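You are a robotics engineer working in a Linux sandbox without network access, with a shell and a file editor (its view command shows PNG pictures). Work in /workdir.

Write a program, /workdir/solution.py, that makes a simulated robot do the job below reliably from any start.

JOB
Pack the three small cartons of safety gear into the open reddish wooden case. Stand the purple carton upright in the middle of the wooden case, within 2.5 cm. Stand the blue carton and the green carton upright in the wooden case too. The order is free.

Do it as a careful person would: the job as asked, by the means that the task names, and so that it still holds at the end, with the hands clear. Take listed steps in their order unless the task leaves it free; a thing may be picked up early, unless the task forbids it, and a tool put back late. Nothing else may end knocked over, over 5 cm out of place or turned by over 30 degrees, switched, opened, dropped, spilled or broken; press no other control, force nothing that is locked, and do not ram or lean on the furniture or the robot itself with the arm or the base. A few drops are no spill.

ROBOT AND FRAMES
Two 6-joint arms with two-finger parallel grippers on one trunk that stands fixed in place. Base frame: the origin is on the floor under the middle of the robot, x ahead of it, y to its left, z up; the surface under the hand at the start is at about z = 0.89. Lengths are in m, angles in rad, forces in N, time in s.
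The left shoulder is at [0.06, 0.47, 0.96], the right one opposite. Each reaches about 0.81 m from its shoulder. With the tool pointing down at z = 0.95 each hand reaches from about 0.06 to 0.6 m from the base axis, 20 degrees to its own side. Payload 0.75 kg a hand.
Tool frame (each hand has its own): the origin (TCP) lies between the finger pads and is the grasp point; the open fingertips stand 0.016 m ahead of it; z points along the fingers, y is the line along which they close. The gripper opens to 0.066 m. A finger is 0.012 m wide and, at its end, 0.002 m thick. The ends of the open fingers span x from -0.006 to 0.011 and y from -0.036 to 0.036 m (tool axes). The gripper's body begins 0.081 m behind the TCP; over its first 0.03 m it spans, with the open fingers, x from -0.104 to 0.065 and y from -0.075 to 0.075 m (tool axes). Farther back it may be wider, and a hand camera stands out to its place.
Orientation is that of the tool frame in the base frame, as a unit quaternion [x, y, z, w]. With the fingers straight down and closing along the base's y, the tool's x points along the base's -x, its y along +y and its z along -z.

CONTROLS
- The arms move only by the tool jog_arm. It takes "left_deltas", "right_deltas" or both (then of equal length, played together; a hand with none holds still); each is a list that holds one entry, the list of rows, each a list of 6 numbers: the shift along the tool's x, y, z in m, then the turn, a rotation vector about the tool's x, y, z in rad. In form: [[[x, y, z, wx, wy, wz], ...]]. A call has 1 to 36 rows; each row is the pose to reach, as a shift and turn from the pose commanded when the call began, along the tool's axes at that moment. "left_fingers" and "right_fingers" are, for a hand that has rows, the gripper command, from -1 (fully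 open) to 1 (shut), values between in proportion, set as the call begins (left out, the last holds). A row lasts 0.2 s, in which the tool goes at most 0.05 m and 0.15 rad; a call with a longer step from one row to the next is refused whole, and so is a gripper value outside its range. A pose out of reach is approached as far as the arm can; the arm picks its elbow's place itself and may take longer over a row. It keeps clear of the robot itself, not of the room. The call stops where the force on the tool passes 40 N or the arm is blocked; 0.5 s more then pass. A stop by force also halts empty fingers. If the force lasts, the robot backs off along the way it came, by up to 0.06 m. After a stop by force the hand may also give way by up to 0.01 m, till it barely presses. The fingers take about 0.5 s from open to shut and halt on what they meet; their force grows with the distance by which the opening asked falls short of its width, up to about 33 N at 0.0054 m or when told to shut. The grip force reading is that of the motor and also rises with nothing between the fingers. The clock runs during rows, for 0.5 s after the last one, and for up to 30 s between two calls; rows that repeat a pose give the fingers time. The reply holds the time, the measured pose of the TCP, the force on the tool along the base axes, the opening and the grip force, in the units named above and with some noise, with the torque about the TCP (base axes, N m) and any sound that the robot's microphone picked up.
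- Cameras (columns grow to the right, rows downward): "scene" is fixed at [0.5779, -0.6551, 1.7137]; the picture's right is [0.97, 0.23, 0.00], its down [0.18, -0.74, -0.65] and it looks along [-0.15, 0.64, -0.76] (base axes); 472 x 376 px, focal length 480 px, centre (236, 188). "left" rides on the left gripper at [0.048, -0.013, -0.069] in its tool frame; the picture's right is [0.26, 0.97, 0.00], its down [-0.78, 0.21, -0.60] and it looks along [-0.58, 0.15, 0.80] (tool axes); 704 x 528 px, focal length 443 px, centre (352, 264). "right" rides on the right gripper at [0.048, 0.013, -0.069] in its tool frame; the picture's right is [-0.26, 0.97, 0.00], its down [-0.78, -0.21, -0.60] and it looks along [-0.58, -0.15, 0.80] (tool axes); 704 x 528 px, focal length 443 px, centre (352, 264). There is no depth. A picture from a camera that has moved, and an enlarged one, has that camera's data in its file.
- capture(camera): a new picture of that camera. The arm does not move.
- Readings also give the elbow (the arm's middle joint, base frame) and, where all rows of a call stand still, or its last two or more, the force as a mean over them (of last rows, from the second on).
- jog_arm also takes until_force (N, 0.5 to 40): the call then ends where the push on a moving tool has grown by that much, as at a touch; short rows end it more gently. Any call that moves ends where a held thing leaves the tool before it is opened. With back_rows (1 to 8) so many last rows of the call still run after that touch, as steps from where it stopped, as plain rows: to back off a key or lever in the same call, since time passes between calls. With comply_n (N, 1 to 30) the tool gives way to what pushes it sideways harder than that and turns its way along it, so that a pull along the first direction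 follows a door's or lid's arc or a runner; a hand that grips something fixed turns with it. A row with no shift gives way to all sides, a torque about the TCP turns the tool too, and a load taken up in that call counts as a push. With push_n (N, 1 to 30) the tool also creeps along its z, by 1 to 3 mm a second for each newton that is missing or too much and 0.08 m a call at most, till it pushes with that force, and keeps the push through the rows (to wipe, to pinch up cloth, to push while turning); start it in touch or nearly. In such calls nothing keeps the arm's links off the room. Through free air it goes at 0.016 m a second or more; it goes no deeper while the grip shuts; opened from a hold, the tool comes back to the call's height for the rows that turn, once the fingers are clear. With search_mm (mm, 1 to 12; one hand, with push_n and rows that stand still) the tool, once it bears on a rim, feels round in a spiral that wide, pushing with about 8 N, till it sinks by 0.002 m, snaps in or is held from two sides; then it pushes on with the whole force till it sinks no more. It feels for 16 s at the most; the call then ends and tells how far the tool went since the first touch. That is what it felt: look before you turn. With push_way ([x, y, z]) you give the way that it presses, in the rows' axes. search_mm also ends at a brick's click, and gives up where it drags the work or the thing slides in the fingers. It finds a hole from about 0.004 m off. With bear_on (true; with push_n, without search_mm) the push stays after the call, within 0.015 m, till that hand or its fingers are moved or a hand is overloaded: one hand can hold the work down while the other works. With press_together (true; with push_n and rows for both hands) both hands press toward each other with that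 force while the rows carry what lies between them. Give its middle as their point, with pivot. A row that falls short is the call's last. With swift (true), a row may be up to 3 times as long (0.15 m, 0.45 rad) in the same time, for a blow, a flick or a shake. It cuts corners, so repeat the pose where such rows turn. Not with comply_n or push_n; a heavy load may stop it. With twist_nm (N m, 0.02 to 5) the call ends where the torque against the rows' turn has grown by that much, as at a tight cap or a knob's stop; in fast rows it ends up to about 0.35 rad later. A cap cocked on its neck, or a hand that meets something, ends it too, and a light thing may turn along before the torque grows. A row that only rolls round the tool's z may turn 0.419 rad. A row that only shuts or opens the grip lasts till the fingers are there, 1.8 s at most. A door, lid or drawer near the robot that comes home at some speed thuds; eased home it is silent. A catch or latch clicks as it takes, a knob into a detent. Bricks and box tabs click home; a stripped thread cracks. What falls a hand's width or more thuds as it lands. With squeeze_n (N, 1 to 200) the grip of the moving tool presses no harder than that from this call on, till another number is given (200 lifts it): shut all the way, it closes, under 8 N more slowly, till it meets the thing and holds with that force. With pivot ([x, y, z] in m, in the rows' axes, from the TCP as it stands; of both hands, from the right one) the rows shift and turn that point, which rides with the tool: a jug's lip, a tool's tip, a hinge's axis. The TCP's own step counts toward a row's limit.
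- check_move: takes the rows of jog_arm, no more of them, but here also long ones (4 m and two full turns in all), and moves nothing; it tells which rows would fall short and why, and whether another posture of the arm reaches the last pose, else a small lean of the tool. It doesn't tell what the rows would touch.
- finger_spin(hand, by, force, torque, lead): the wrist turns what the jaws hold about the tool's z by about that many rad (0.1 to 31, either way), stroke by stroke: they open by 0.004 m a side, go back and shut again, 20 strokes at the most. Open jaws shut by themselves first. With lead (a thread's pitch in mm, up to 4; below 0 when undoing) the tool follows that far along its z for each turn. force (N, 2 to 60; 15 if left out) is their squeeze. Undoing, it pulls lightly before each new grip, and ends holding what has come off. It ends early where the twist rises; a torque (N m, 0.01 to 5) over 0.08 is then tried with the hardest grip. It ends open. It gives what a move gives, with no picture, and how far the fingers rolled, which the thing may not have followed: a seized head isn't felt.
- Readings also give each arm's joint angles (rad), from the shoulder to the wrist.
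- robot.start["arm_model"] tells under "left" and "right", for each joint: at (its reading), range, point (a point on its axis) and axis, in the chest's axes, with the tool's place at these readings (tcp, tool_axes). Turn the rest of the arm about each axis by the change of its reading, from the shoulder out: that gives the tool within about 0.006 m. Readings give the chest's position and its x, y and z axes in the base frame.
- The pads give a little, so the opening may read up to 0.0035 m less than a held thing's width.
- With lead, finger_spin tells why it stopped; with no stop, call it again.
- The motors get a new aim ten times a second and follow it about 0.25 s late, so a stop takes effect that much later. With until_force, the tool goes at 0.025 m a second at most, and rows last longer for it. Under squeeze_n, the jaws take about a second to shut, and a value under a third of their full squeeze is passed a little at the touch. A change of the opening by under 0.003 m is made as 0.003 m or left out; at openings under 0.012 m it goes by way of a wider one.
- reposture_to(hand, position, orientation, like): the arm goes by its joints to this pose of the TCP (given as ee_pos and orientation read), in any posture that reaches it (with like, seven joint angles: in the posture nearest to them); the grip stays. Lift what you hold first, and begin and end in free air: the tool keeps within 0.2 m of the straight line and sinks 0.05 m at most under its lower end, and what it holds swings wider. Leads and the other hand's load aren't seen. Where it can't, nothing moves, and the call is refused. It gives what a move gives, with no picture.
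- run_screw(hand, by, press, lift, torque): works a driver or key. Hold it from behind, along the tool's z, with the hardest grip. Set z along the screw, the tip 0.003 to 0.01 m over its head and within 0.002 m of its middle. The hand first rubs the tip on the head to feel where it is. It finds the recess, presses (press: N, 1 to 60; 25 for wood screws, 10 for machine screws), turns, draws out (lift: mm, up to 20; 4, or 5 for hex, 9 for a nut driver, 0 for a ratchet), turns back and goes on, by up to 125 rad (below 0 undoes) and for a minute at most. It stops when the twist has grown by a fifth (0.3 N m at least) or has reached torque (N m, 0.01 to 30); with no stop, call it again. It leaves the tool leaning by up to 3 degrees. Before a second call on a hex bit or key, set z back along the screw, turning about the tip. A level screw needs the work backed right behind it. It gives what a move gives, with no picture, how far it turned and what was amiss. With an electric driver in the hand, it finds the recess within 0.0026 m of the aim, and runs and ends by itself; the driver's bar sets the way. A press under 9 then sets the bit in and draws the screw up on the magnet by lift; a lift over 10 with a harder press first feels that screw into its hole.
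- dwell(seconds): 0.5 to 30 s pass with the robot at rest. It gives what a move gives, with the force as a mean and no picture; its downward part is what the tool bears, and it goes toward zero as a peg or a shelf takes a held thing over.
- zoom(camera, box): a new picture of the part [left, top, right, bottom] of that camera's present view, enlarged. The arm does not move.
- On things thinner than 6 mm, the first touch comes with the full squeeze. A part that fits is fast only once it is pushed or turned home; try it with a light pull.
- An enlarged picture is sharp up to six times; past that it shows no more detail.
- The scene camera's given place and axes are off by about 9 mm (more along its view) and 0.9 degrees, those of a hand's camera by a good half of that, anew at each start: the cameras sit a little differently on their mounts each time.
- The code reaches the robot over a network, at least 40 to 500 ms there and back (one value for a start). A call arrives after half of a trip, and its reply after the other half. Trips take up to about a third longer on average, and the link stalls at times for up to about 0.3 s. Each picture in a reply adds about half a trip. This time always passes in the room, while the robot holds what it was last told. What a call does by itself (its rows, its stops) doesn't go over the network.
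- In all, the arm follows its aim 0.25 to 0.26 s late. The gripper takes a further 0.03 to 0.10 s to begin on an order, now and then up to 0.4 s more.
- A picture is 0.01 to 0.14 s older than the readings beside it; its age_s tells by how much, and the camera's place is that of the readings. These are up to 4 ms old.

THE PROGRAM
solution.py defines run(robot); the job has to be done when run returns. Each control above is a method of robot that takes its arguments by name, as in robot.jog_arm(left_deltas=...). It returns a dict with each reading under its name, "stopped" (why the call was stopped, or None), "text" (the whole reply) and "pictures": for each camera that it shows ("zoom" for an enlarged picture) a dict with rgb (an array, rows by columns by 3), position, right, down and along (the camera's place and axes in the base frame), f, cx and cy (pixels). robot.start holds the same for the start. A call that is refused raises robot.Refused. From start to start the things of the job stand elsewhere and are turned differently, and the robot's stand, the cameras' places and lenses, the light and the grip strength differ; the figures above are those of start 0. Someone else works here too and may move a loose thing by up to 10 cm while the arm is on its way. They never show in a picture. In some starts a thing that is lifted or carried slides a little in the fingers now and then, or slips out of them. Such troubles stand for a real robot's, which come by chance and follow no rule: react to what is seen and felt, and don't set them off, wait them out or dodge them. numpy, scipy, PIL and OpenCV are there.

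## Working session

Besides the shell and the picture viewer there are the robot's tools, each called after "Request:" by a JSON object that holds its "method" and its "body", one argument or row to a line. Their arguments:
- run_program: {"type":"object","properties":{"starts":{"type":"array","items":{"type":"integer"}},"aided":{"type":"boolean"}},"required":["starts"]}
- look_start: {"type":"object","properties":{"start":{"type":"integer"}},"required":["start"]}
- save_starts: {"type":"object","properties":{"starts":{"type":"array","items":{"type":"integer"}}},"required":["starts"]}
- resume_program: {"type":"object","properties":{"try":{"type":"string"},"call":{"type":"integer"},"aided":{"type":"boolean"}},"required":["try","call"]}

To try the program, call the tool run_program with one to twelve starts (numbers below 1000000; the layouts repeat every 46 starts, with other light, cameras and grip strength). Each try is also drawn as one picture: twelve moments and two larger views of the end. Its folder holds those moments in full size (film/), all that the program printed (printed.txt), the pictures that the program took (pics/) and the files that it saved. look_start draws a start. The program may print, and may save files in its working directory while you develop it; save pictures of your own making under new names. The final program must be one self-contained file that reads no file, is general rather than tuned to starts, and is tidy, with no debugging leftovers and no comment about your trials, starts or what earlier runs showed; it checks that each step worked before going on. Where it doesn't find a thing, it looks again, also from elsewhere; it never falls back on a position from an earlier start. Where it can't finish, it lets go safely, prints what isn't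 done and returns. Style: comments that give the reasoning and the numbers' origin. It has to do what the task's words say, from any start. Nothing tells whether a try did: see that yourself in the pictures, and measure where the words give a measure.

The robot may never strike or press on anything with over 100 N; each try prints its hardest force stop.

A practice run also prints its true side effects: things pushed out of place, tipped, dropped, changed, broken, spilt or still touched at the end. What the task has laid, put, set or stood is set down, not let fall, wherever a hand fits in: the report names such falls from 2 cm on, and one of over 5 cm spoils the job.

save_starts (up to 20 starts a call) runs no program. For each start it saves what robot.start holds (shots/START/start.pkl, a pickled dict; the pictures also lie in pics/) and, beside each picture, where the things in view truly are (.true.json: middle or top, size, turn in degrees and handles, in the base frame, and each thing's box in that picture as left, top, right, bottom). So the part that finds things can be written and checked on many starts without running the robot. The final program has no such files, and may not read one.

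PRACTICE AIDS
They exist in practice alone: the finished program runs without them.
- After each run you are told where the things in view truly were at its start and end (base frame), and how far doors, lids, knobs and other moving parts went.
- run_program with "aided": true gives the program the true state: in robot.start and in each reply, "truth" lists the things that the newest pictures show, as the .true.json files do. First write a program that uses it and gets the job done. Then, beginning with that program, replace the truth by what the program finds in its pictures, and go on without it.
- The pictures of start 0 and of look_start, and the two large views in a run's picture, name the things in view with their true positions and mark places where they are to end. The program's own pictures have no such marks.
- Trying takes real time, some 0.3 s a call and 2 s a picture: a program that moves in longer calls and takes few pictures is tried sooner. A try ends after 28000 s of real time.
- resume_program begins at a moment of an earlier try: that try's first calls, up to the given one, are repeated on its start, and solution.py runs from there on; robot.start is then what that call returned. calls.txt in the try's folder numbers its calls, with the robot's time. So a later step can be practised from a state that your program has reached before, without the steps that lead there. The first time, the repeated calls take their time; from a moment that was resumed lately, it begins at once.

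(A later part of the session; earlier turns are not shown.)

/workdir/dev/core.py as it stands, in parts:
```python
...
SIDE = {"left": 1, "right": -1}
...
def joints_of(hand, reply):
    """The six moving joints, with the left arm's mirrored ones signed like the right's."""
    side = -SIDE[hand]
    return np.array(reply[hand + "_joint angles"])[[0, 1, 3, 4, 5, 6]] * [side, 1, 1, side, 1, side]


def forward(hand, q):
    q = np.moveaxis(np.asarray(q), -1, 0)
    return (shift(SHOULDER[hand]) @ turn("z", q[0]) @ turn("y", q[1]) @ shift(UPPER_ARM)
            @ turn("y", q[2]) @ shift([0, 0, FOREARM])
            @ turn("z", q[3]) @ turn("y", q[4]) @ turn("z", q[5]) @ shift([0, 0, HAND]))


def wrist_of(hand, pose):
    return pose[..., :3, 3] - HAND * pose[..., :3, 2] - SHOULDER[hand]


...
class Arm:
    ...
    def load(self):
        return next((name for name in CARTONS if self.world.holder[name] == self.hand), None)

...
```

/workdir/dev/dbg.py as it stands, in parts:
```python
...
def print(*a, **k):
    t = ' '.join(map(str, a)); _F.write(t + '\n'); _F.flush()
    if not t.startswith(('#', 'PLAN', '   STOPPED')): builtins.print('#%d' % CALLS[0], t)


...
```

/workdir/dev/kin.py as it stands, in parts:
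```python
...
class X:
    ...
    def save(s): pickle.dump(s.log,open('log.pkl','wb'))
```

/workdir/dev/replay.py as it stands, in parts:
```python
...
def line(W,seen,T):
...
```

```bash
cd /workdir && python - <<'E'
import pickle
L=pickle.load(open('runs/010_start14/log.pkl','rb'))
for k,(n,a,r) in enumerate(L):
    if r.get('stopped'):
        print(k,r['text']);break
print(L[0][2]['arm_model'])
E
sed -n 1,110p runs/010_start14/trace.txt | cut -c1-200
```

```text
30 t: 38.2
left_ee_pos: [0.6792, 0.2267, 1.0212]
left_orientation: [0.363, 0.869, -0.107, 0.317]
left_ft_force: [-29.6, 8.5, -9.4]
left_wrist_torque: [-0.19, -0.27, 0.06]
left_opening: 0.0389
left_grip_force: 13.0
left_joint angles: [0.297, 0.768, 0.0, 0.661, 0.297, 1.093, -0.548]
left_elbow: [0.3, 0.397, 1.1341]
right_ee_pos: [0.2707, -0.3814, 1.1455]
right_orientation: [-0.419, 0.858, 0.157, 0.251]
right_ft_force: [-1.0, -2.9, 1.2]
right_wrist_torque: [0.08, 0.31, 0.24]
right_opening: 0.0659
right_grip_force: 0.0
right_joint angles: [-0.049, -0.667, 0.0, 1.976, 0.517, 1.518, -0.901]
right_elbow: [-0.078, -0.4631, 1.2329]
left joints allow a turn about the tool's z of: [2.443, -3.491]
chest position: [-0.0, -0.0, 0.9601]
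chest axes: [[1.0, 0.0, 0.0], [0.0, 1.0, 0.0], [0.0, 0.0, 1.0]]
stops so far: 1, the hardest at 40 N
stopped in row 11 (left hand): the force on the tool passed its limit at 40 N (the readings are from after the stop); the commanded pose is now the measured one
{'left': {'at': [0.85818, 0.00209, 0.0, 1.37288, 0.00035, 1.77744, 0.85643], 'range': [[-3.05433, 3.05433], [-1.81514, 1.22173], [0.0, 0.0], [0.03491, 3.10669], [-3.05433, 3.05433], [-1.8326, 2.19911], [-3.05433, 3.05433]], 'point': [[0.06, 0.47, -0.048], [0.06, 0.47, 0.0], [0.06, 0.47, 0.0], [0.0993, 0.4245, 0.2999], [0.2276, 0.276, 0.3388], [0.2917, 0.2018, 0.3582], [0.291, 0.2026, 0.2535]], 'axis': [[0.0, 0.0, -1.0], [0.7567, 0.6538, 0.0], [0.0, 0.0, 0.0], [0.7567, 0.6538, 0.0], [-0.6413, 0.7422, -0.1945], [0.7567, 0.6537, -0.0004], [0.0074, -0.008, 0.9999]], 'slides': [False, False, False, False, False, False, False], 'tcp': [0.2903, 0.2034, 0.1585], 'tool_axes': [[-1.0, 0.0011, 0.0066], [0.0011, 1.0, 0.008], [-0.0066, 0.008, -0.9999]]}, 'right': {'at': [1.08891, 0.5681, 0.0, 0.66654, 0.00052, 1.92021, 1.08647], 'range': [[-3.05433, 3.05433], [-1.81514, 1.22173], [0.0, 0.0], [0.03491, 3.10669], [-3.05433, 3.05433], [-1.8326, 2.19911], [-3.05433, 3.05433]], 'point': [[0.06, -0.47, -0.0481], [0.06, -0.47, 0.0], [0.06, -0.47, 0.0], [0.1581, -0.2825, 0.2208], [0.2456, -0.1152, 0.2868], [0.2894, -0.0315, 0.3198], [0.2887, -0.0327, 0.215]], 'axis': [[0.0, 0.0, 1.0], [-0.8861, 0.4635, 0.0], [0.0, 0.0, 0.0], [-0.8861, 0.4635, 0.0], [0.4376, 0.8365, 0.3298], [-0.8862, 0.4633, 0.0005], [-0.0066, -0.0115, -0.9999]], 'slides': [False, False, False, False, False, False, False], 'tcp': [0.2881, -0.0338, 0.12], 'tool_axes': [[-1.0, -0.0017, 0.0059], [-0.0018, 0.9999, -0.0115], [-0.0058, -0.0115, -0.9999]]}}
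#0 look scene: C(-8,17,-0;0) P(-10,19,-0;1) B(-6,17,-0;2) G(-10,17,-0;-4)  cal  0.6s
#0 look left: C(1,7,-0;0) P(1,5,0;0) b(3,6,-0;2) G(0,5,-0;0)  cal l 0.2s
#0 look right: C(-0,5,-0;0) p(0,3,0;0) B(3,2,0;0) g(-1,2,-0;0)  cal lr 0.1s
#2   l t5 n60 to [ 280  380 1150] miss [0.3 1.6 0. ] 0.5deg F[ 9 -2  8] open 65.9 q4 85
#4   r t9 n60 to [ 280 -380 1150] miss [-0.9 -2.3 -1.6] 0.6deg F[8 1 8] open 65.9 q4 87
#5 look left: C<682,233,925> P(3,1,0;1) B(5,1,0;0) G(2,0,0;0)  cal lr 0.2s
#6 look right: C<683,234,925> P(4,2,0;1) B(6,2,-0;1) g(3,1,0;0)  cal lr 0.1s
#7 look scene: C<683,234,925> P(4,2,0;1) B(6,2,-0;1) G(3,1,0;0)  cal lr 0.1s
PLAN purple left lean 40 d40 b-0 to (0,-0) cost 0.0/0.1 0.8s
#8   l t14 n60 to [ 476  200 1070] miss [-1.   0.9 -0.1] 0.1deg F[-20  12 -11] open 65.9 q4 94
#9   l t15 fingers 66 -> 65.9 force 0.0
#10 look scene: C(3,4,-0;0) P(4,2,0;1) B(6,2,-0;1) G(2,1,0;0)  cal lr 0.1s
#11 look left: c(3,4,-0;0) P(3,2,0;1) B(6,2,-0;1) g(2,2,0;0)  cal lr 0.1s
#12   l t17 n60 to [ 476  131 1042] miss [ 0.6 -0.8 -0.8] 0.4deg F[ 22 -12   4] open 65.9 q4 70
#13 look scene: C(3,4,-0;0) P(3,2,0;1) B(6,2,-0;1) G(2,2,0;0)  cal lr 0.1s
#14 look left: c(3,4,-0;0) P(3,2,0;1) B(6,2,-0;1) g(2,2,0;0)  cal lr 0.1s
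#15   l t19 fingers 66 -> 65.9 force 0.1
#16   l t22 n20 to [476 131 950] miss [-0.7  0.3 -4.1] 0.6deg F[ 3 -1  7] open 65.9 q4 57 nl
#17 look left: c(3,4,-0;0) P(3,2,0;1) b(6,2,-0;1) g(2,2,0;0)  cal lr 0.1s
#18   l t23 n1 to [476 131 950] miss [1.1 2.1 5.3] 0.5deg F[-2 -1 -9] open 65.9 q4 58
#19   l t24 n1 to [476 131 950] miss [-2.6  1.1 -4. ] 0.6deg F[4 0 6] open 65.9 q4 57
#20   l t25 n1 to [476 131 950] miss [ 0.1 -0.6 -2.1] 0.5deg F[-17  10  -2] open 65.9 q4 57
#21   l t28 fingers 0 -> 38.9 force 12.7
#22   l t30 n30 to [ 477  131 1092] miss [ 0.9 -1.3 -0.8] 0.6deg F[-21  11 -11] open 38.9 q4 77
#23 look right: C(3,4,-0;0) P*[0,42,l40](3,2,2;1) B(6,2,-0;1) g(2,2,0;0)  cal lr 0.1s
#24 look scene: C(3,4,-0;0) P*[-1,42,l41](2,0,2;1) B(6,2,-0;1) G(2,2,0;0)  cal lr 0.1s
#25 look left: c(3,4,-0;0) P*[-0,42,l40](2,1,2;0) b(6,2,-0;1) g(2,2,0;0)  cal lr 0.1s
PLAN purple left lean 40 d42 b0 to (0,-0) cost 0.0/0.1 0.5s
#26   l t35 n60 to [ 666  239 1086] miss [-0.8 -2.1 -0.8] 0.7deg F[-32   9 -14] open 38.9 q4 72
#27 look right: C(3,4,-0;0) P*[1,42,l40](3,4,2;1) B(6,2,-0;1) g(2,2,0;0)  cal lr 0.1s
#28 look scene: C(3,4,-0;0) P*[1,43,l40](2,4,1;1) B(6,2,-0;1) G(2,2,0;0)  cal lr 0.1s
#29 look left: c(4,4,-0;0) P*[-0,43,l40](3,3,1;1) b(6,2,-0;1) g(3,2,0;0)  cal lr 0.1s
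   STOPPED stopped in row 11 (left hand): the force on the tool passed its limit at 40 N (the readings are from after the stop); the commanded pose is now the measured one
Trying anew: the left arm was stopped in row 11 (left hand): the force on the tool passed its limit at 40 N (the readings are from after the stop); the commanded pose is now the measured one
#31   l t40 n13 to [ 663  239 1086] miss [1.2 0.3 7.1] 1.5deg F[16 -5  0] open 38.9 q4 70
#32 look left: c(4,4,-0;0) P*[-0,43,l40](3,4,2;0) b(6,2,-0;1) g(3,2,0;0)  cal lr 0.1s
#33 look right: C(4,4,-0;0) P*[-0,43,l40](3,4,2;0) B(6,2,-0;1) g(3,2,0;0)  cal lr 0.1s
#34 look scene: C(4,4,-0;0) P*[-0,43,l40](3,4,2;0) B(6,2,-0;1) G(3,2,0;0)  cal lr 0.1s
PLAN purple left lean 40 d43 b0 to (0,-0) cost 0.0/0.1 0.5s
#36 look right: C(4,4,-0;0) P*[0,43,l40](3,4,2;0) B(6,2,-0;1) g(3,2,0;0)  cal lr 0.1s
#37 look scene: C(4,4,-1;0) P*[1,43,l40](3,5,3;-0) B(6,2,-0;1) G(3,2,0;0)  cal lr 0.1s
#38 look left: c(4,4,-1;0) P*[0,43,l40](3,4,3;-0) b(6,2,-0;1) g(3,2,0;0)  cal lr 0.1s
   STOPPED stopped in row 13 (left hand): the force on the tool passed its limit at 40 N (the readings are from after the stop); the commanded pose is now the measured one
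Trying anew: the left arm was stopped in row 13 (left hand): the force on the tool passed its limit at 40 N (the readings are from after the stop); the commanded pose is now the measured one
#40   l t48 n18 to [ 660  240 1086] miss [0.  0.3 1.4] 0.5deg F[  0   0 -10] open 38.9 q4 72
#41 look left: c(4,4,-1;0) P*[-0,43,l40](3,3,2;-0) b(6,2,-0;1) g(3,2,0;0)  cal lr 0.1s
#42 look right: C(4,4,-0;0) P*[-0,43,l40](3,3,2;-0) B(6,2,-0;1) g(3,2,0;0)  cal lr 0.1s
#43 look scene: C(4,4,-1;0) P*[-0,43,l40](2,3,1;-0) B(6,2,-0;1) G(3,2,0;0)  cal lr 0.1s
PLAN purple left lean 40 d43 b0 to (0,-0) cost 0.0/0.1 0.5s
#45   l t51 n60 to [ 666  241 1086] miss [-3.1  0.4  8.5] 0.3deg F[ 5 -2  8] open 38.9 q4 72
#46 look right: C(4,4,-1;0) P*[-0,43,l40](3,4,3;0) B(6,2,-0;1) g(3,2,0;0)  cal lr 0.1s
#47 look scene: C(4,4,-1;0) P*[0,43,l40](3,4,3;0) B(7,2,-0;1) G(3,2,0;0)  cal lr 0.1s
#48 look left: c(4,4,-1;0) P*[-0,43,l40](3,4,3;0) b(7,2,-0;1) g(3,2,0;0)  cal lr 0.1s
#49   l t53 n1 to [ 660  241 1094] miss [-0.9 -0.6 -8.4] 1.2deg F[28 -9  8] open 38.9 q4 72
#50   l t54 n1 to [ 660  241 1094] miss [-3.  -0.3 -4.9] 1.4deg F[ -7   2 -11] open 38.9 q4 74
#51   l t55 n1 to [ 660  241 1094] miss [-0.1 -0.9  3.6] 0.4deg F[ 5 -1 -2] open 38.9 q4 73
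   STOPPED stopped in row 12 (left hand): the force on the tool passed its limit at 40 N (the readings are from after the stop); the commanded pose is now the measured one
Trying anew: the left arm was stopped in row 12 (left hand): the force on the tool passed its limit at 40 N (the readings are from after the stop); the commanded pose is now the measured one
#53   l t59 n14 to [ 666  241 1086] miss [ 0.8 -0.2  7. ] 1.1deg F[ -2  -1 -11] open 38.9 q4 71
#54 look left: c(4,4,-1;0) P*[-0,43,l40](3,4,2;-1) b(7,2,-0;1) g(3,2,0;0)  cal lr 0.1s
#55 look right: C(4,4,-1;0) P*[-0,43,l40](3,4,2;-1) B(6,2,-0;1) g(3,2,0;0)  cal lr 0.1s
#56 look scene: C(4,4,-1;0) P*[-0,44,l40](3,3,1;-1) B(7,2,-0;1) G(3,2,0;0)  cal lr 0.1s
PLAN purple left lean 40 d44 b0 to (0,-0) cost 0.0/0.1 0.5s
#58   l t62 n60 to [ 665  241 1086] miss [2.4 0.6 3.8] 1.1deg F[-21   8  -9] open 38.9 q4 70
#59 look right: C(4,4,-1;0) P*[-0,42,l40](3,4,3;0) B(7,2,-0;1) g(3,2,0;0)  cal lr 0.1s
#60 look scene: C(4,4,-1;0) P*[-0,42,l40](2,4,4;0) B(7,2,-0;1) G(3,2,0;0)  cal lr 0.1s
#61 look left: c(4,4,-1;0) P*[-0,42,l40](2,5,3;0) b(7,2,-0;1) g(3,2,0;0)  cal lr 0.1s
#62   l t64 n1 to [ 661  241 1089] miss [ 0.4  0.1 -5.9] 0.8deg F[ 1 -1 -4] open 38.9 q4 72
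#63   l t65 n1 to [ 661  241 1089] miss [ 0.9 -0.2 -8.2] 0.7deg F[ 36 -11  11] open 38.9 q4 72
#64   l t66 n1 to [ 661  241 1089] miss [-0.7 -1.  -4.5] 0.6deg F[-14   3  -8] open 38.9 q4 72
#65   l t67 n1 to [ 661  241 1089] miss [ 1.7  0.7 -5.8] 0.5deg F[14 -5  5] open 38.9 q4 71
   STOPPED stopped in row 11 (left hand): the force on the tool passed its limit at 40 N (the readings are from after the stop); the commanded pose is now the measured one
Trying anew: the left arm was stopped in row 11 (left hand): the force on the tool passed its limit at 40 N (the readings are from after the stop); the commanded pose is now the measured one
#67   l t72 n18 to [ 655  245 1089] miss [-2.   1.7 17.7] 1.8deg F[10 -3 -4] open 38.9 q4 75
#68 look left: c(4,4,-1;0) P*[-0,42,l40](3,3,0;0) b(7,2,-0;1) g(3,2,0;0)  cal lr 0.1s
#69 look right: C(4,4,-1;0) P*[-0,42,l40](3,3,1;0) B(7,2,-0;1) g(3,2,0;0)  cal lr 0.1s
#70 look scene: C(4,4,-1;0) P*[-0,43,l40](3,3,1;0) B(7,2,-0;1) G(3,2,0;0)  cal lr 0.1s
PLAN purple left lean 40 d43 b0 to (0,-0) cost 0.0/0.1 0.5s
#72   l t76 n60 to [ 663  242 1087] miss [-0.1  2.1 -3.2] 1.1deg F[-30   9 -12] open 38.9 q4 73
#73 look right: C(4,4,-1;0) P*[-0,42,l40](2,5,2;0) B(7,2,-0;1) g(3,2,0;0)  cal lr 0.2s
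#74 look scene: C(4,4,-1;0) P*[0,42,l40](2,5,2;0) B(7,2,-0;1) G(3,2,0;0)  cal lr 0.1s
#75 look left: C(4,4,-1;0) P*[0,42,l40](2,5,2;0) b(7,2,-0;1) g(3,2,0;0)  cal lr 0.1s
#76   l t78 n1 to [ 664  240 1084] miss [ 2.2 -0.7 -5.5] 0.2deg F[28 -8 10] open 38.9 q4 71
#77   l t78 n1 to [ 664  240 1084] miss [ -2.5  -1.1 -11.6] 2.0deg F[15 -4 -1] open 38.9 q4 72
#78   l t79 n1 to [ 664  240 1084] miss [ 1.7 -1.4 -2. ] 0.4deg F[14 -5  0] open 38.9 q4 71
   STOPPED stopped in row 11 (left hand): the force on the tool passed its limit at 40 N (the readings are from after the stop); the commanded pose is now the measured one
Trying anew: the left arm was stopped in row 11 (left hand): the force on the tool passed its limit at 40 N (the readings are from after the stop); the commanded pose is now the measured one
#80   l t84 n14 to [ 662  239 1086] miss [ 1.3  0.  19.8] 2.8deg F[ 33 -10  10] open 38.9 q4 72
#81 look left: c(4,4,-1;0) P*[-0,42,l40](3,4,2;-0) b(7,2,-0;1) g(3,2,0;0)  cal lr 0.2s
#82 look right: C(4,4,-1;0) P*[-0,42,l40](3,5,2;-0) B(7,2,-0;1) g(3,2,0;0)  cal lr 0.1s
#83 look scene: C(4,4,-1;0) P*[0,42,l40](3,5,1;-0) B(7,2,-0;1) G(3,2,0;0)  cal lr 0.1s
PLAN purple left lean 40 d42 b-0 to (0,-0) cost 0.0/0.1 0.5s
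#85   l t87 n60 to [ 664  242 1086] miss [-1.7  1.3 10.5] 0.9deg F[ 5 -2  7] open 38.9 q4 72
#86 look right: C(4,4,-1;0) P*[-1,41,l40](2,4,1;0) B(7,2,-0;1) g(3,2,0;0)  cal lr 0.1s
#87 look scene: C(4,4,-1;0) P*[-1,41,l40](2,4,4;0) B(7,2,-0;1) G(3,2,1;0)  cal lr 0.1s
#88 look left: c(4,4,-1;0) P*[-0,41,l40](1,4,7;0) b(7,2,-0;1) g(3,2,1;0)  cal lr 0.1s
#89   l t89 n1 to [ 658  242 1097] miss [-0.5  0.7 -8.9] 1.5deg F[ 34 -11   8] open 38.9 q4 74
   STOPPED stopped in row 1 (left hand): the force on the tool passed its limit at 40 N (the readings are from after the stop); the commanded pose is now the measured one
Trying anew: the left arm was stopped in row 1 (left hand): the force on the tool passed its limit at 40 N (the readings are from after the stop); the commanded pose is now the measured one
#91 look left: c(4,4,-1;0) P*[-0,41,l40](2,4,-0;-0) b(7,2,-0;1) g(3,2,1;0)  cal lr 0.1s
#92 look right: C(4,4,-1;0) P*[-0,41,l40](2,4,1;-0) B(7,2,-0;1) g(3,2,1;0)  cal lr 0.1s
#93 look scene: C(4,4,-1;0) P*[-0,41,l40](2,4,1;-0) B(7,2,-0;1) G(3,2,1;0)  cal lr 0.1s
PLAN purple left lean 40 d41 b0 to (0,-0) cost 0.0/0.1 0.5s
#95 look right: C(4,4,-1;0) P*[-0,41,l40](3,4,2;-0) B(7,2,-0;1) g(3,2,1;0)  cal lr 0.1s
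#96 look scene: C(4,4,-1;0) P*[-0,41,l40](2,4,3;-0) B(7,2,-0;1) G(3,2,1;0)  cal lr 0.1s
#97 look left: C(4,4,-1;0) P*[-0,42,l39](1,4,3;0) b(7,2,-0;1) g(3,2,1;0)  cal lr 0.1s
#98   l t95 n1 to [ 662  241 1086] miss [-0.8  1.3 -5.3] 0.9deg F[-19   6  -6] open 38.9 q4 72
#99   l t96 n1 to [ 662  241 1086] miss [ 0.1 -0.4 -3.7] 0.4deg F[-22   8  -8] open 38.9 q4 72
   STOPPED stopped in row 11 (left hand): the force on the tool passed its limit at 40 N (the readings are from after the stop); the commanded pose is now the measured one
Trying anew: the left arm was stopped in row 11 (left hand): the force on the tool passed its limit at 40 N (the readings are from after the stop); the commanded pose is now the measured one
```

```bash
cd /workdir && cat > dev/fric.py <<'E'
import sys,pickle,glob;sys.path.insert(0,'dev')
from core import *
np.set_printoptions(precision=2,suppress=True,linewidth=190)
def jac(h,q):
    P=forward(h,q);J=[]
    for k in range(6):
        d=np.zeros(6);d[k]=1e-6;Q=forward(h,q+d)
        J.append(np.r_[(Q-P)[:3,3],Rotation.from_matrix(Q[:3,:3]@P[:3,:3].T).as_rotvec()]/1e-6)
    return np.array(J).T
if __name__=='__main__':
  for run in sorted(glob.glob('runs/0*/log.pkl')):
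    L=pickle.load(open(run,'rb'))
    for h in SIDE:
        T=[];
        for n,a,r in L:
            if n=='jog_arm' and h+'_deltas' in a and not r.get('stopped'):
                q=joints_of(h,r);W=np.r_[r[h+'_ft_force'],r[h+'_wrist_torque']];t=jac(h,q).T@W
                T.append(np.r_[t,norm(wrist_of(h,forward(h,q))[:2]),norm(wrist_of(h,forward(h,q))),norm(W[:3])])
        T=np.array(T)
        if len(T)<10: continue
        far=T[T[:,6]>.5]
        if len(far)<5: continue
        print(run[5:17],h[0],len(far),'hi',np.percentile(far[:,:6],97,0),'lo',np.percentile(far[:,:6],3,0),'Fmax %.0f'%T[:,8].max())
E
python dev/fric.py
```

```text
007_start0/l r 90 hi [2.41 4.89 6.91 0.58 5.88 0.13] lo [-2.53 -5.93 -7.11 -0.52 -5.41 -0.11] Fmax 38
008_start0/l r 44 hi [0.98 5.64 6.74 0.31 5.78 0.05] lo [-1.1  -5.15 -6.4  -0.25 -5.1  -0.08] Fmax 31
008_start5/l l 64 hi [4.28 4.48 5.93 1.11 5.67 0.06] lo [-3.6  -5.42 -5.22 -0.97 -5.9  -0.09] Fmax 34
009_start0/l r 30 hi [1.58 4.9  7.14 0.18 6.13 0.1 ] lo [-1.34 -5.97 -5.81 -0.18 -4.75 -0.07] Fmax 39
009_start1/l l 46 hi [2.7  4.79 7.2  0.54 6.23 0.06] lo [-2.53 -7.79 -6.94 -0.43 -6.3  -0.07] Fmax 37
009_start2/l l 9 hi [1.85 4.06 6.95 0.14 6.   0.02] lo [-2.25 -2.19 -6.71 -0.41 -5.7  -0.1 ] Fmax 33
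009_start2/l r 19 hi [2.02 4.54 7.24 0.28 6.29 0.07] lo [-3.74 -8.9  -7.79 -0.97 -4.9  -0.06] Fmax 37
009_start4/l r 35 hi [0.74 4.59 7.14 0.26 6.41 0.08] lo [-2.04 -5.59 -6.74 -0.37 -5.15 -0.08] Fmax 36
009_start5/l r 45 hi [4.09 4.45 6.53 0.89 6.03 0.08] lo [-2.23 -7.29 -7.85 -0.59 -6.12 -0.06] Fmax 38
009_start6/l r 14 hi [0.58 4.16 6.79 0.22 5.82 0.07] lo [-0.58 -4.71 -6.45 -0.14 -6.7  -0.08] Fmax 38
010_start10/ l 45 hi [2.37 4.07 5.85 0.53 5.24 0.08] lo [-2.76 -5.96 -5.84 -0.61 -6.29 -0.1 ] Fmax 37
010_start11/ l 48 hi [3.39 5.05 7.24 0.77 6.43 0.05] lo [-3.89 -5.83 -6.81 -0.55 -6.4  -0.07] Fmax 38
010_start12/ r 29 hi [1.   4.06 6.69 0.16 5.96 0.08] lo [-0.97 -9.27 -7.67 -0.33 -5.38 -0.06] Fmax 33
010_start13/ l 33 hi [2.43 3.9  6.55 0.32 5.65 0.06] lo [-2.26 -4.56 -7.14 -0.64 -6.58 -0.09] Fmax 38
010_start13/ r 10 hi [2.01 4.07 5.9  1.08 5.21 0.03] lo [-2.6  -7.68 -7.55 -0.29 -5.31 -0.07] Fmax 34
010_start14/ l 79 hi [2.88 5.97 7.25 0.39 6.72 0.09] lo [-2.07 -3.75 -6.88 -0.42 -7.08 -0.09] Fmax 39
010_start15/ l 31 hi [3.89 4.76 7.09 1.02 5.68 0.07] lo [-3.46 -9.4  -7.12 -1.58 -5.07 -0.06] Fmax 33
010_start16/ l 11 hi [2.74 4.87 8.09 0.52 7.02 0.08] lo [ -2.56 -11.25 -10.13  -1.36  -6.98  -0.1 ] Fmax 37
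010_start16/ r 28 hi [1.22 3.82 6.61 0.29 5.5  0.12] lo [-1.49 -7.33 -6.82 -0.18 -5.28 -0.06] Fmax 33
010_start17/ r 21 hi [2.29 5.1  6.78 0.39 6.01 0.06] lo [-1.9  -9.06 -8.67 -0.46 -5.24 -0.1 ] Fmax 32
010_start6/l r 26 hi [3.62 3.49 4.64 0.55 5.69 0.11] lo [-4.64 -4.58 -4.14 -0.78 -5.57 -0.14] Fmax 39
010_start7/l l 10 hi [2.38 3.77 6.62 0.37 6.14 0.06] lo [-3.2  -8.06 -7.65 -1.1  -4.22 -0.07] Fmax 33
010_start7/l r 24 hi [3.16 3.48 5.64 0.66 5.37 0.08] lo [-2.65 -5.47 -5.17 -0.68 -5.29 -0.1 ] Fmax 37
010_start8/l l 65 hi [2.94 5.31 7.21 0.95 6.33 0.11] lo [-3.59 -5.1  -6.9  -0.72 -5.41 -0.08] Fmax 38
010_start9/l l 86 hi [2.   5.68 7.34 0.28 6.67 0.08] lo [-1.35 -4.7  -7.76 -0.3  -6.37 -0.11] Fmax 40
```

```bash
cd /workdir && cat > dev/fric2.py <<'E'
import sys,pickle,glob;sys.path.insert(0,'dev')
from core import *
from fric import jac
np.set_printoptions(precision=2,suppress=True,linewidth=190)
def jw(h,q):
    w=lambda q: wrist_of(h,forward(h,q))
    return np.array([(w(q+1e-6*np.eye(6)[k])-w(q))/1e-6 for k in range(3)]).T
R=[]
for run in sorted(glob.glob('runs/0*/log.pkl')):
    L=pickle.load(open(run,'rb'))
    for h in SIDE:
        last=joints_of(h,L[0][2])
        for n,a,r in L:
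            if h+'_joint angles' not in r: continue
            q=joints_of(h,r)
            if n=='jog_arm' and h+'_deltas' in a and not r.get('stopped'):
                F=np.array(r[h+'_ft_force']);w=wrist_of(h,forward(h,q))
                R.append(np.r_[jw(h,q).T@F,(jac(h,q)[:3].T@F)[:3],norm(w[:2]),norm(w),norm(F),q,q-last,np.arccos(-forward(h,q)[2,2]),int(run[5:8])*100+int(run.split('start')[1].split('/')[0]),h=='left',r[h+'_opening']<.045])
            last=q
R=np.array(R);np.save('dev/fric.npy',R)
for lo,hi in ((.2,.4),(.4,.48),(.48,.52),(.52,.55),(.55,.565),(.565,.575),(.575,.582),(.582,.588),(.588,.593),(.593,.61)):
    m=(R[:,7]>lo)&(R[:,7]<=hi);x=R[m]
    print(lo,hi,m.sum(),'wristJ hi',np.percentile(x[:,:3],95,0),'lo',np.percentile(x[:,:3],5,0),'tcpJ',np.percentile(x[:,3:6],95,0),np.percentile(x[:,3:6],5,0),'F50,90,max',np.percentile(x[:,8],[50,90,100]))
E
python dev/fric2.py
```

```text
Traceback (most recent call last):
  File "/workdir/dev/fric2.py", line 12, in <module>
    last=joints_of(h,L[0][2])
  File "/workdir/dev/core.py", line 104, in joints_of
    return np.array(reply[hand + "_joint angles"])[[0, 1, 3, 4, 5, 6]] * [side, 1, 1, side, 1, side]
                    ~~~~~^^^^^^^^^^^^^^^^^^^^^^^^
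KeyError: 'left_joint angles'
```

```bash
cd /workdir && sed -i "s#glob.glob('runs/0\*/log.pkl')#glob.glob('runs/009*/log.pkl')+glob.glob('runs/010*/log.pkl')#" dev/fric2.py && python dev/fric2.py
```

```text
0.2 0.4 242 wristJ hi [0.52 2.74 2.49] lo [-0.47 -1.98 -2.07] tcpJ [0.78 3.09 3.14] [-0.68 -3.01 -3.9 ] F50,90,max [ 8.21 12.42 16.97]
0.4 0.48 226 wristJ hi [0.59 3.34 2.7 ] lo [-0.56 -2.58 -2.45] tcpJ [1.23 3.32 5.36] [-0.97 -3.69 -4.86] F50,90,max [12.51 15.6  20.66]
0.48 0.52 135 wristJ hi [0.69 4.14 2.76] lo [-0.59 -2.85 -2.38] tcpJ [1.3  4.68 5.55] [-1.25 -4.18 -5.82] F50,90,max [ 9.45 19.95 25.42]
0.52 0.55 172 wristJ hi [0.66 4.04 2.49] lo [-0.7  -5.45 -4.84] tcpJ [2.4  3.41 6.32] [-1.41 -8.69 -7.64] F50,90,max [15.91 23.94 28.02]
0.55 0.565 159 wristJ hi [0.67 4.25 2.37] lo [-0.57 -5.17 -4.29] tcpJ [2.26 4.55 6.93] [-1.97 -8.17 -8.64] F50,90,max [21.82 28.48 31.79]
0.565 0.575 94 wristJ hi [0.66 4.73 2.31] lo [-0.69 -3.35 -2.65] tcpJ [2.16 4.63 6.91] [-3.57 -5.14 -7.55] F50,90,max [24.87 32.58 36.16]
0.575 0.582 52 wristJ hi [0.63 4.9  1.81] lo [-0.72 -3.07 -2.05] tcpJ [2.49 3.72 7.17] [-2.31 -4.98 -7.47] F50,90,max [25.73 34.49 37.68]
0.582 0.588 46 wristJ hi [0.89 4.5  1.62] lo [-0.66 -2.91 -1.98] tcpJ [2.85 4.24 7.34] [-2.32 -4.64 -7.07] F50,90,max [28.74 35.4  38.91]
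0.588 0.593 29 wristJ hi [0.48 4.35 2.02] lo [-0.7  -2.41 -0.68] tcpJ [2.01 5.05 7.56] [-2.97 -2.74 -6.56] F50,90,max [30.88 34.71 36.5 ]
0.593 0.61 316 wristJ hi [0.67 5.18 2.41] lo [-0.66 -2.66 -1.2 ] tcpJ [2.85 5.82 7.5 ] [-2.44 -3.26 -5.92] F50,90,max [26.15 36.35 40.03]
```

```bash
cd /workdir && cat > dev/fric3.py <<'E'
import numpy as np,cv2
R=np.load('dev/fric.npy')
im=np.full((900,1500,3),255,np.uint8)
def plot(ox,oy,x,y,c,xr,yr,title):
    cv2.rectangle(im,(ox,oy),(ox+480,oy+430),(0,0,0))
    cv2.putText(im,title,(ox+5,oy+15),0,.5,(0,0,0))
    f=lambda a,b:(int(ox+(a-xr[0])/(xr[1]-xr[0])*480),int(oy+430-(b-yr[0])/(yr[1]-yr[0])*430))
    for t in np.arange(np.ceil(yr[0]),yr[1],2 if yr[1]<15 else 10): cv2.line(im,f(xr[0],t),f(xr[1],t),(225,225,225) if t else (0,0,0))
    for a,b,k in zip(x,y,c): cv2.circle(im,f(a,b),2,k,-1)
dq=R[:,15:21]
m=(abs(dq[:,1])>.03)&(abs(dq[:,2])>.03)
X=R[m];d=dq[m]
col=[{(1,1):(0,0,255),(1,0):(0,160,0),(0,1):(255,0,0),(0,0):(0,0,0)}[(int(a>0),int(b>0))] for a,b in d[:,1:3]]
plot(10,10,X[:,7],X[:,1],col,(.3,.61),(-10,10),'wristJ t1 vs reach (red ++, green +-, blue -+, black --)')
plot(510,10,X[:,7],X[:,2],col,(.3,.61),(-10,10),'wristJ t2')
plot(10,460,X[:,7],X[:,4],col,(.3,.61),(-10,10),'tcpJ t1')
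plot(510,460,X[:,7],X[:,5],col,(.3,.61),(-10,10),'tcpJ t2')
plot(1010,10,X[:,7],X[:,8],col,(.3,.61),(0,45),'F')
cv2.imwrite('dev/a.png',im)
E
python dev/fric3.py
```

```text
(no output)
```

View /workdir/dev/a.png

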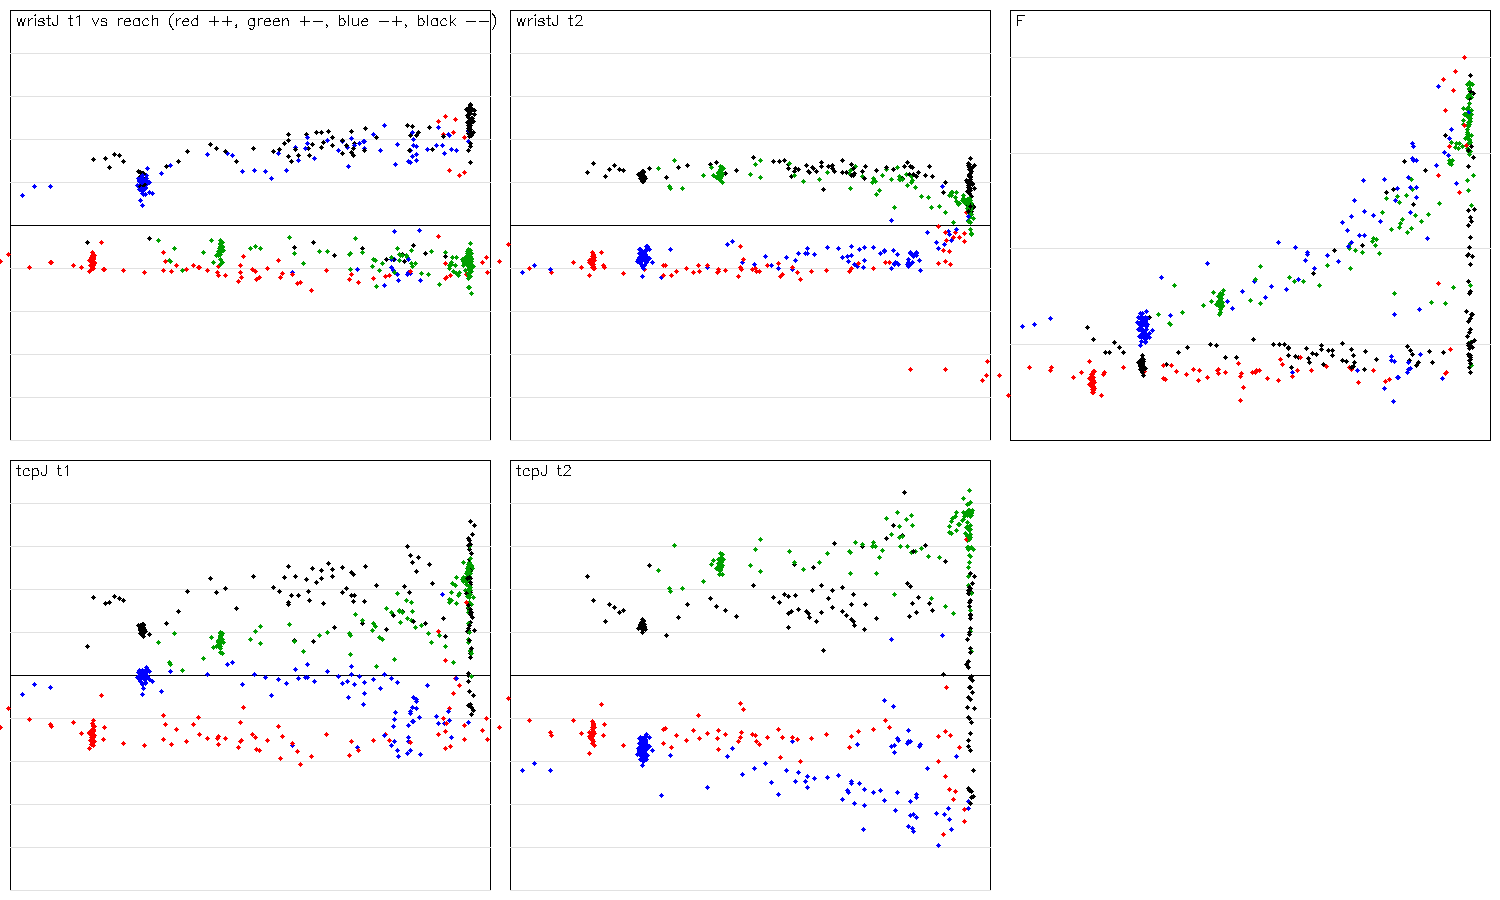

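```bash
cd /workdir && grep -n "PLAN\|Trying" runs/010_start6/trace.txt | head -20 | cut -c1-160; sed -n '/^#122/,/^#145/p' runs/010_start6/trace.txt | cut -c1-180; python dev/replay.py 010_start6 129,133 | tail -5
```

```text
9:PLAN purple right lean 60 d30 b-0 to (-0,0) cost 0.0/2.4 0.4s
26:PLAN purple right lean 47 d1 b-8 to (328,227) cost 0.0/0.0 0.3s
47:PLAN purple right lean 60 d40 b-0 to (-0,0) cost 0.0/3.2 0.7s
63:PLAN purple right lean 60 d40 b-1 to (-0,-0) cost 0.0/3.8 0.4s
69:Trying anew: the right arm was stopped in row 15 (right hand): the force on the tool passed its limit at 40 N (the readings are from after the stop); the com
74:PLAN purple right lean 60 d41 b1 to (-0,-0) cost 0.0/3.5 0.4s
95:PLAN blue right lean 60 d30 b-0 to (35,75) cost 0.0/4.0 0.5s
111:PLAN blue right lean 61 d34 b-0 to (35,75) cost 0.0/5.2 0.1s
132:PLAN green left lean 75 d20 b15 to (35,-90) cost 0.2/2.6 0.1s
142:Trying anew: the green one is not to be seen where it was
147:PLAN green left lean 75 d20 b15 to (35,-90) cost 0.3/2.5 0.1s
155:Trying anew: the green one is not to be seen where it was
160:PLAN green left lean 75 d20 b15 to (35,-90) cost 0.3/2.5 0.1s
168:Trying anew: the green one is not to be seen where it was
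173:PLAN green left lean 75 d20 b15 to (35,-90) cost 0.2/2.5 0.1s
181:Trying anew: the green one is not to be seen where it was
186:PLAN green left lean 75 d20 b15 to (35,-90) cost 0.2/2.5 0.1s
194:Trying anew: the green one is not to be seen where it was
199:PLAN green left lean 75 d20 b15 to (35,-90) cost 0.3/2.5 0.1s
207:Trying anew: the green one is not to be seen where it was
#122   r t140 n60 to [ 507 -107 1070] miss [0.5 0.1 4.2] 0.9deg F[16 17  5] open 55.6 q4 92
#123 look scene: C(1,-1,-1;0) p(-2,-0,1;-0) b(-2,3,0;-0) G(-2,-1,0;0)  cal lr 0.3s
#124 look right: c(1,-0,-2;0) P(-2,-0,1;-1) B(-1,1,0;-1) g(-2,-1,0;0)  cal lr 0.2s
PLAN green left lean 75 d20 b15 to (35,-90) cost 0.2/2.6 0.1s
#125   r t144 n60 to [ 280 -380 1150] miss [ 1.8  0.6 -2.1] 1.3deg F[9 2 6] open 55.6 q4 84
#126   r t147 fingers 66 -> 66.0 force 0.0
#127   l t149 n60 to [ 207   98 1070] miss [ 2.3  0.  -2.8] 0.8deg F[-3 14 -7] open 66.0 q4 63
#128   l t151 fingers 66 -> 66.0 force 0.0
#129 look scene: C<689,-69,923> p(-1,-0,1;-1) b(-1,1,0;-1) G(-2,-1,0;1)  cal lr 0.3s
#130 look left: C<689,-70,923> p(-2,-1,1;-0) B(-1,0,0;-1) G(-2,-2,0;1)  cal lr 0.2s
#131   l t154 n60 to [ 272   25 1069] miss [-2.8 -3.1 -0.2] 1.2deg F[ 2 -1  6] open 66.0 q4 26
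#132 look scene: C<689,-70,923> p(-2,-1,1;-0) b(-1,0,0;-1) G(-2,-2,0;1)  cal lr 0.3s
#133 look left: c<689,-70,923> P(-2,-1,1;-0) B(-2,0,0;-1) g(-2,-2,-0;1)  cal lr 0.2s
Trying anew: the green one is not to be seen where it was
#134   l t158 n60 to [ 280  380 1150] miss [ 0.   2.3 -4.6] 1.2deg F[ 4 -1 -7] open 66.0 q4 83
#135 look left: C<689,-70,924> P(-2,-1,1;-0) B(-1,0,0;-1) G(-1,-2,-0;0)  cal lr 0.1s
#136 look right: C<689,-70,924> P(-2,-1,1;-0) B(-1,-0,0;-1) G(-1,-0,-0;-0)  cal lr 0.2s
#137 look scene: C<689,-70,924> P(-2,-1,1;-0) b(-1,0,0;-1) G(-1,-2,-0;0)  cal lr 0.1s
PLAN green left lean 75 d20 b15 to (35,-90) cost 0.3/2.5 0.1s
#138   l t162 n60 to [ 208   97 1070] miss [0.1 0.1 1.3] 0.7deg F[-3 12 -7] open 66.0 q4 64
#139   l t164 fingers 66 -> 66.0 force 0.0
#140 look scene: C<689,-70,924> p(-2,-1,1;-0) b(-1,0,0;-1) G(-1,-2,-0;0)  cal lr 0.3s
#141 look left: C<689,-70,924> p(-2,-0,1;-0) B(-1,0,0;-1) G(-1,-2,-0;1)  cal lr 0.2s
#142   l t167 n60 to [ 273   25 1069] miss [-5.4 -2.6  0.1] 1.2deg F[1 0 6] open 66.0 q4 26
#143 look scene: C<689,-70,924> p(-2,-0,1;-0) b(-1,0,0;-1) G(-1,-2,-0;1)  cal lr 0.4s
#144 look left: c<689,-70,924> P(-2,-0,1;-0) B(-1,0,0;-1) g(-1,-2,-0;1)  cal lr 0.2s
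Trying anew: the green one is not to be seen where it was
#145   l t172 n60 to [ 280  380 1150] miss [-2.   3.5 -3.6] 1.1deg F[ 3 -2 -7] open 66.0 q4 84
#124 right: c(1,-0,-1;0) P(-2,-0,1;-1) B(-2,1,0;-1) g(-2,-1,0;0)
#129 scene: C p(-2,-0,1;-1) b(-2,1,0;-1) G(-2,-1,0;1)
#130 left: C p(-2,-1,1;-0) b(-2,0,0;-1) G(-2,-2,0;1)
#132 scene: C p(-2,-1,1;-0) b(-2,0,0;-1) G(-2,-2,0;1)
#133 left: c P(-2,-1,1;-0) B(-2,-0,0;-1) g(-2,-2,-0;1)
```

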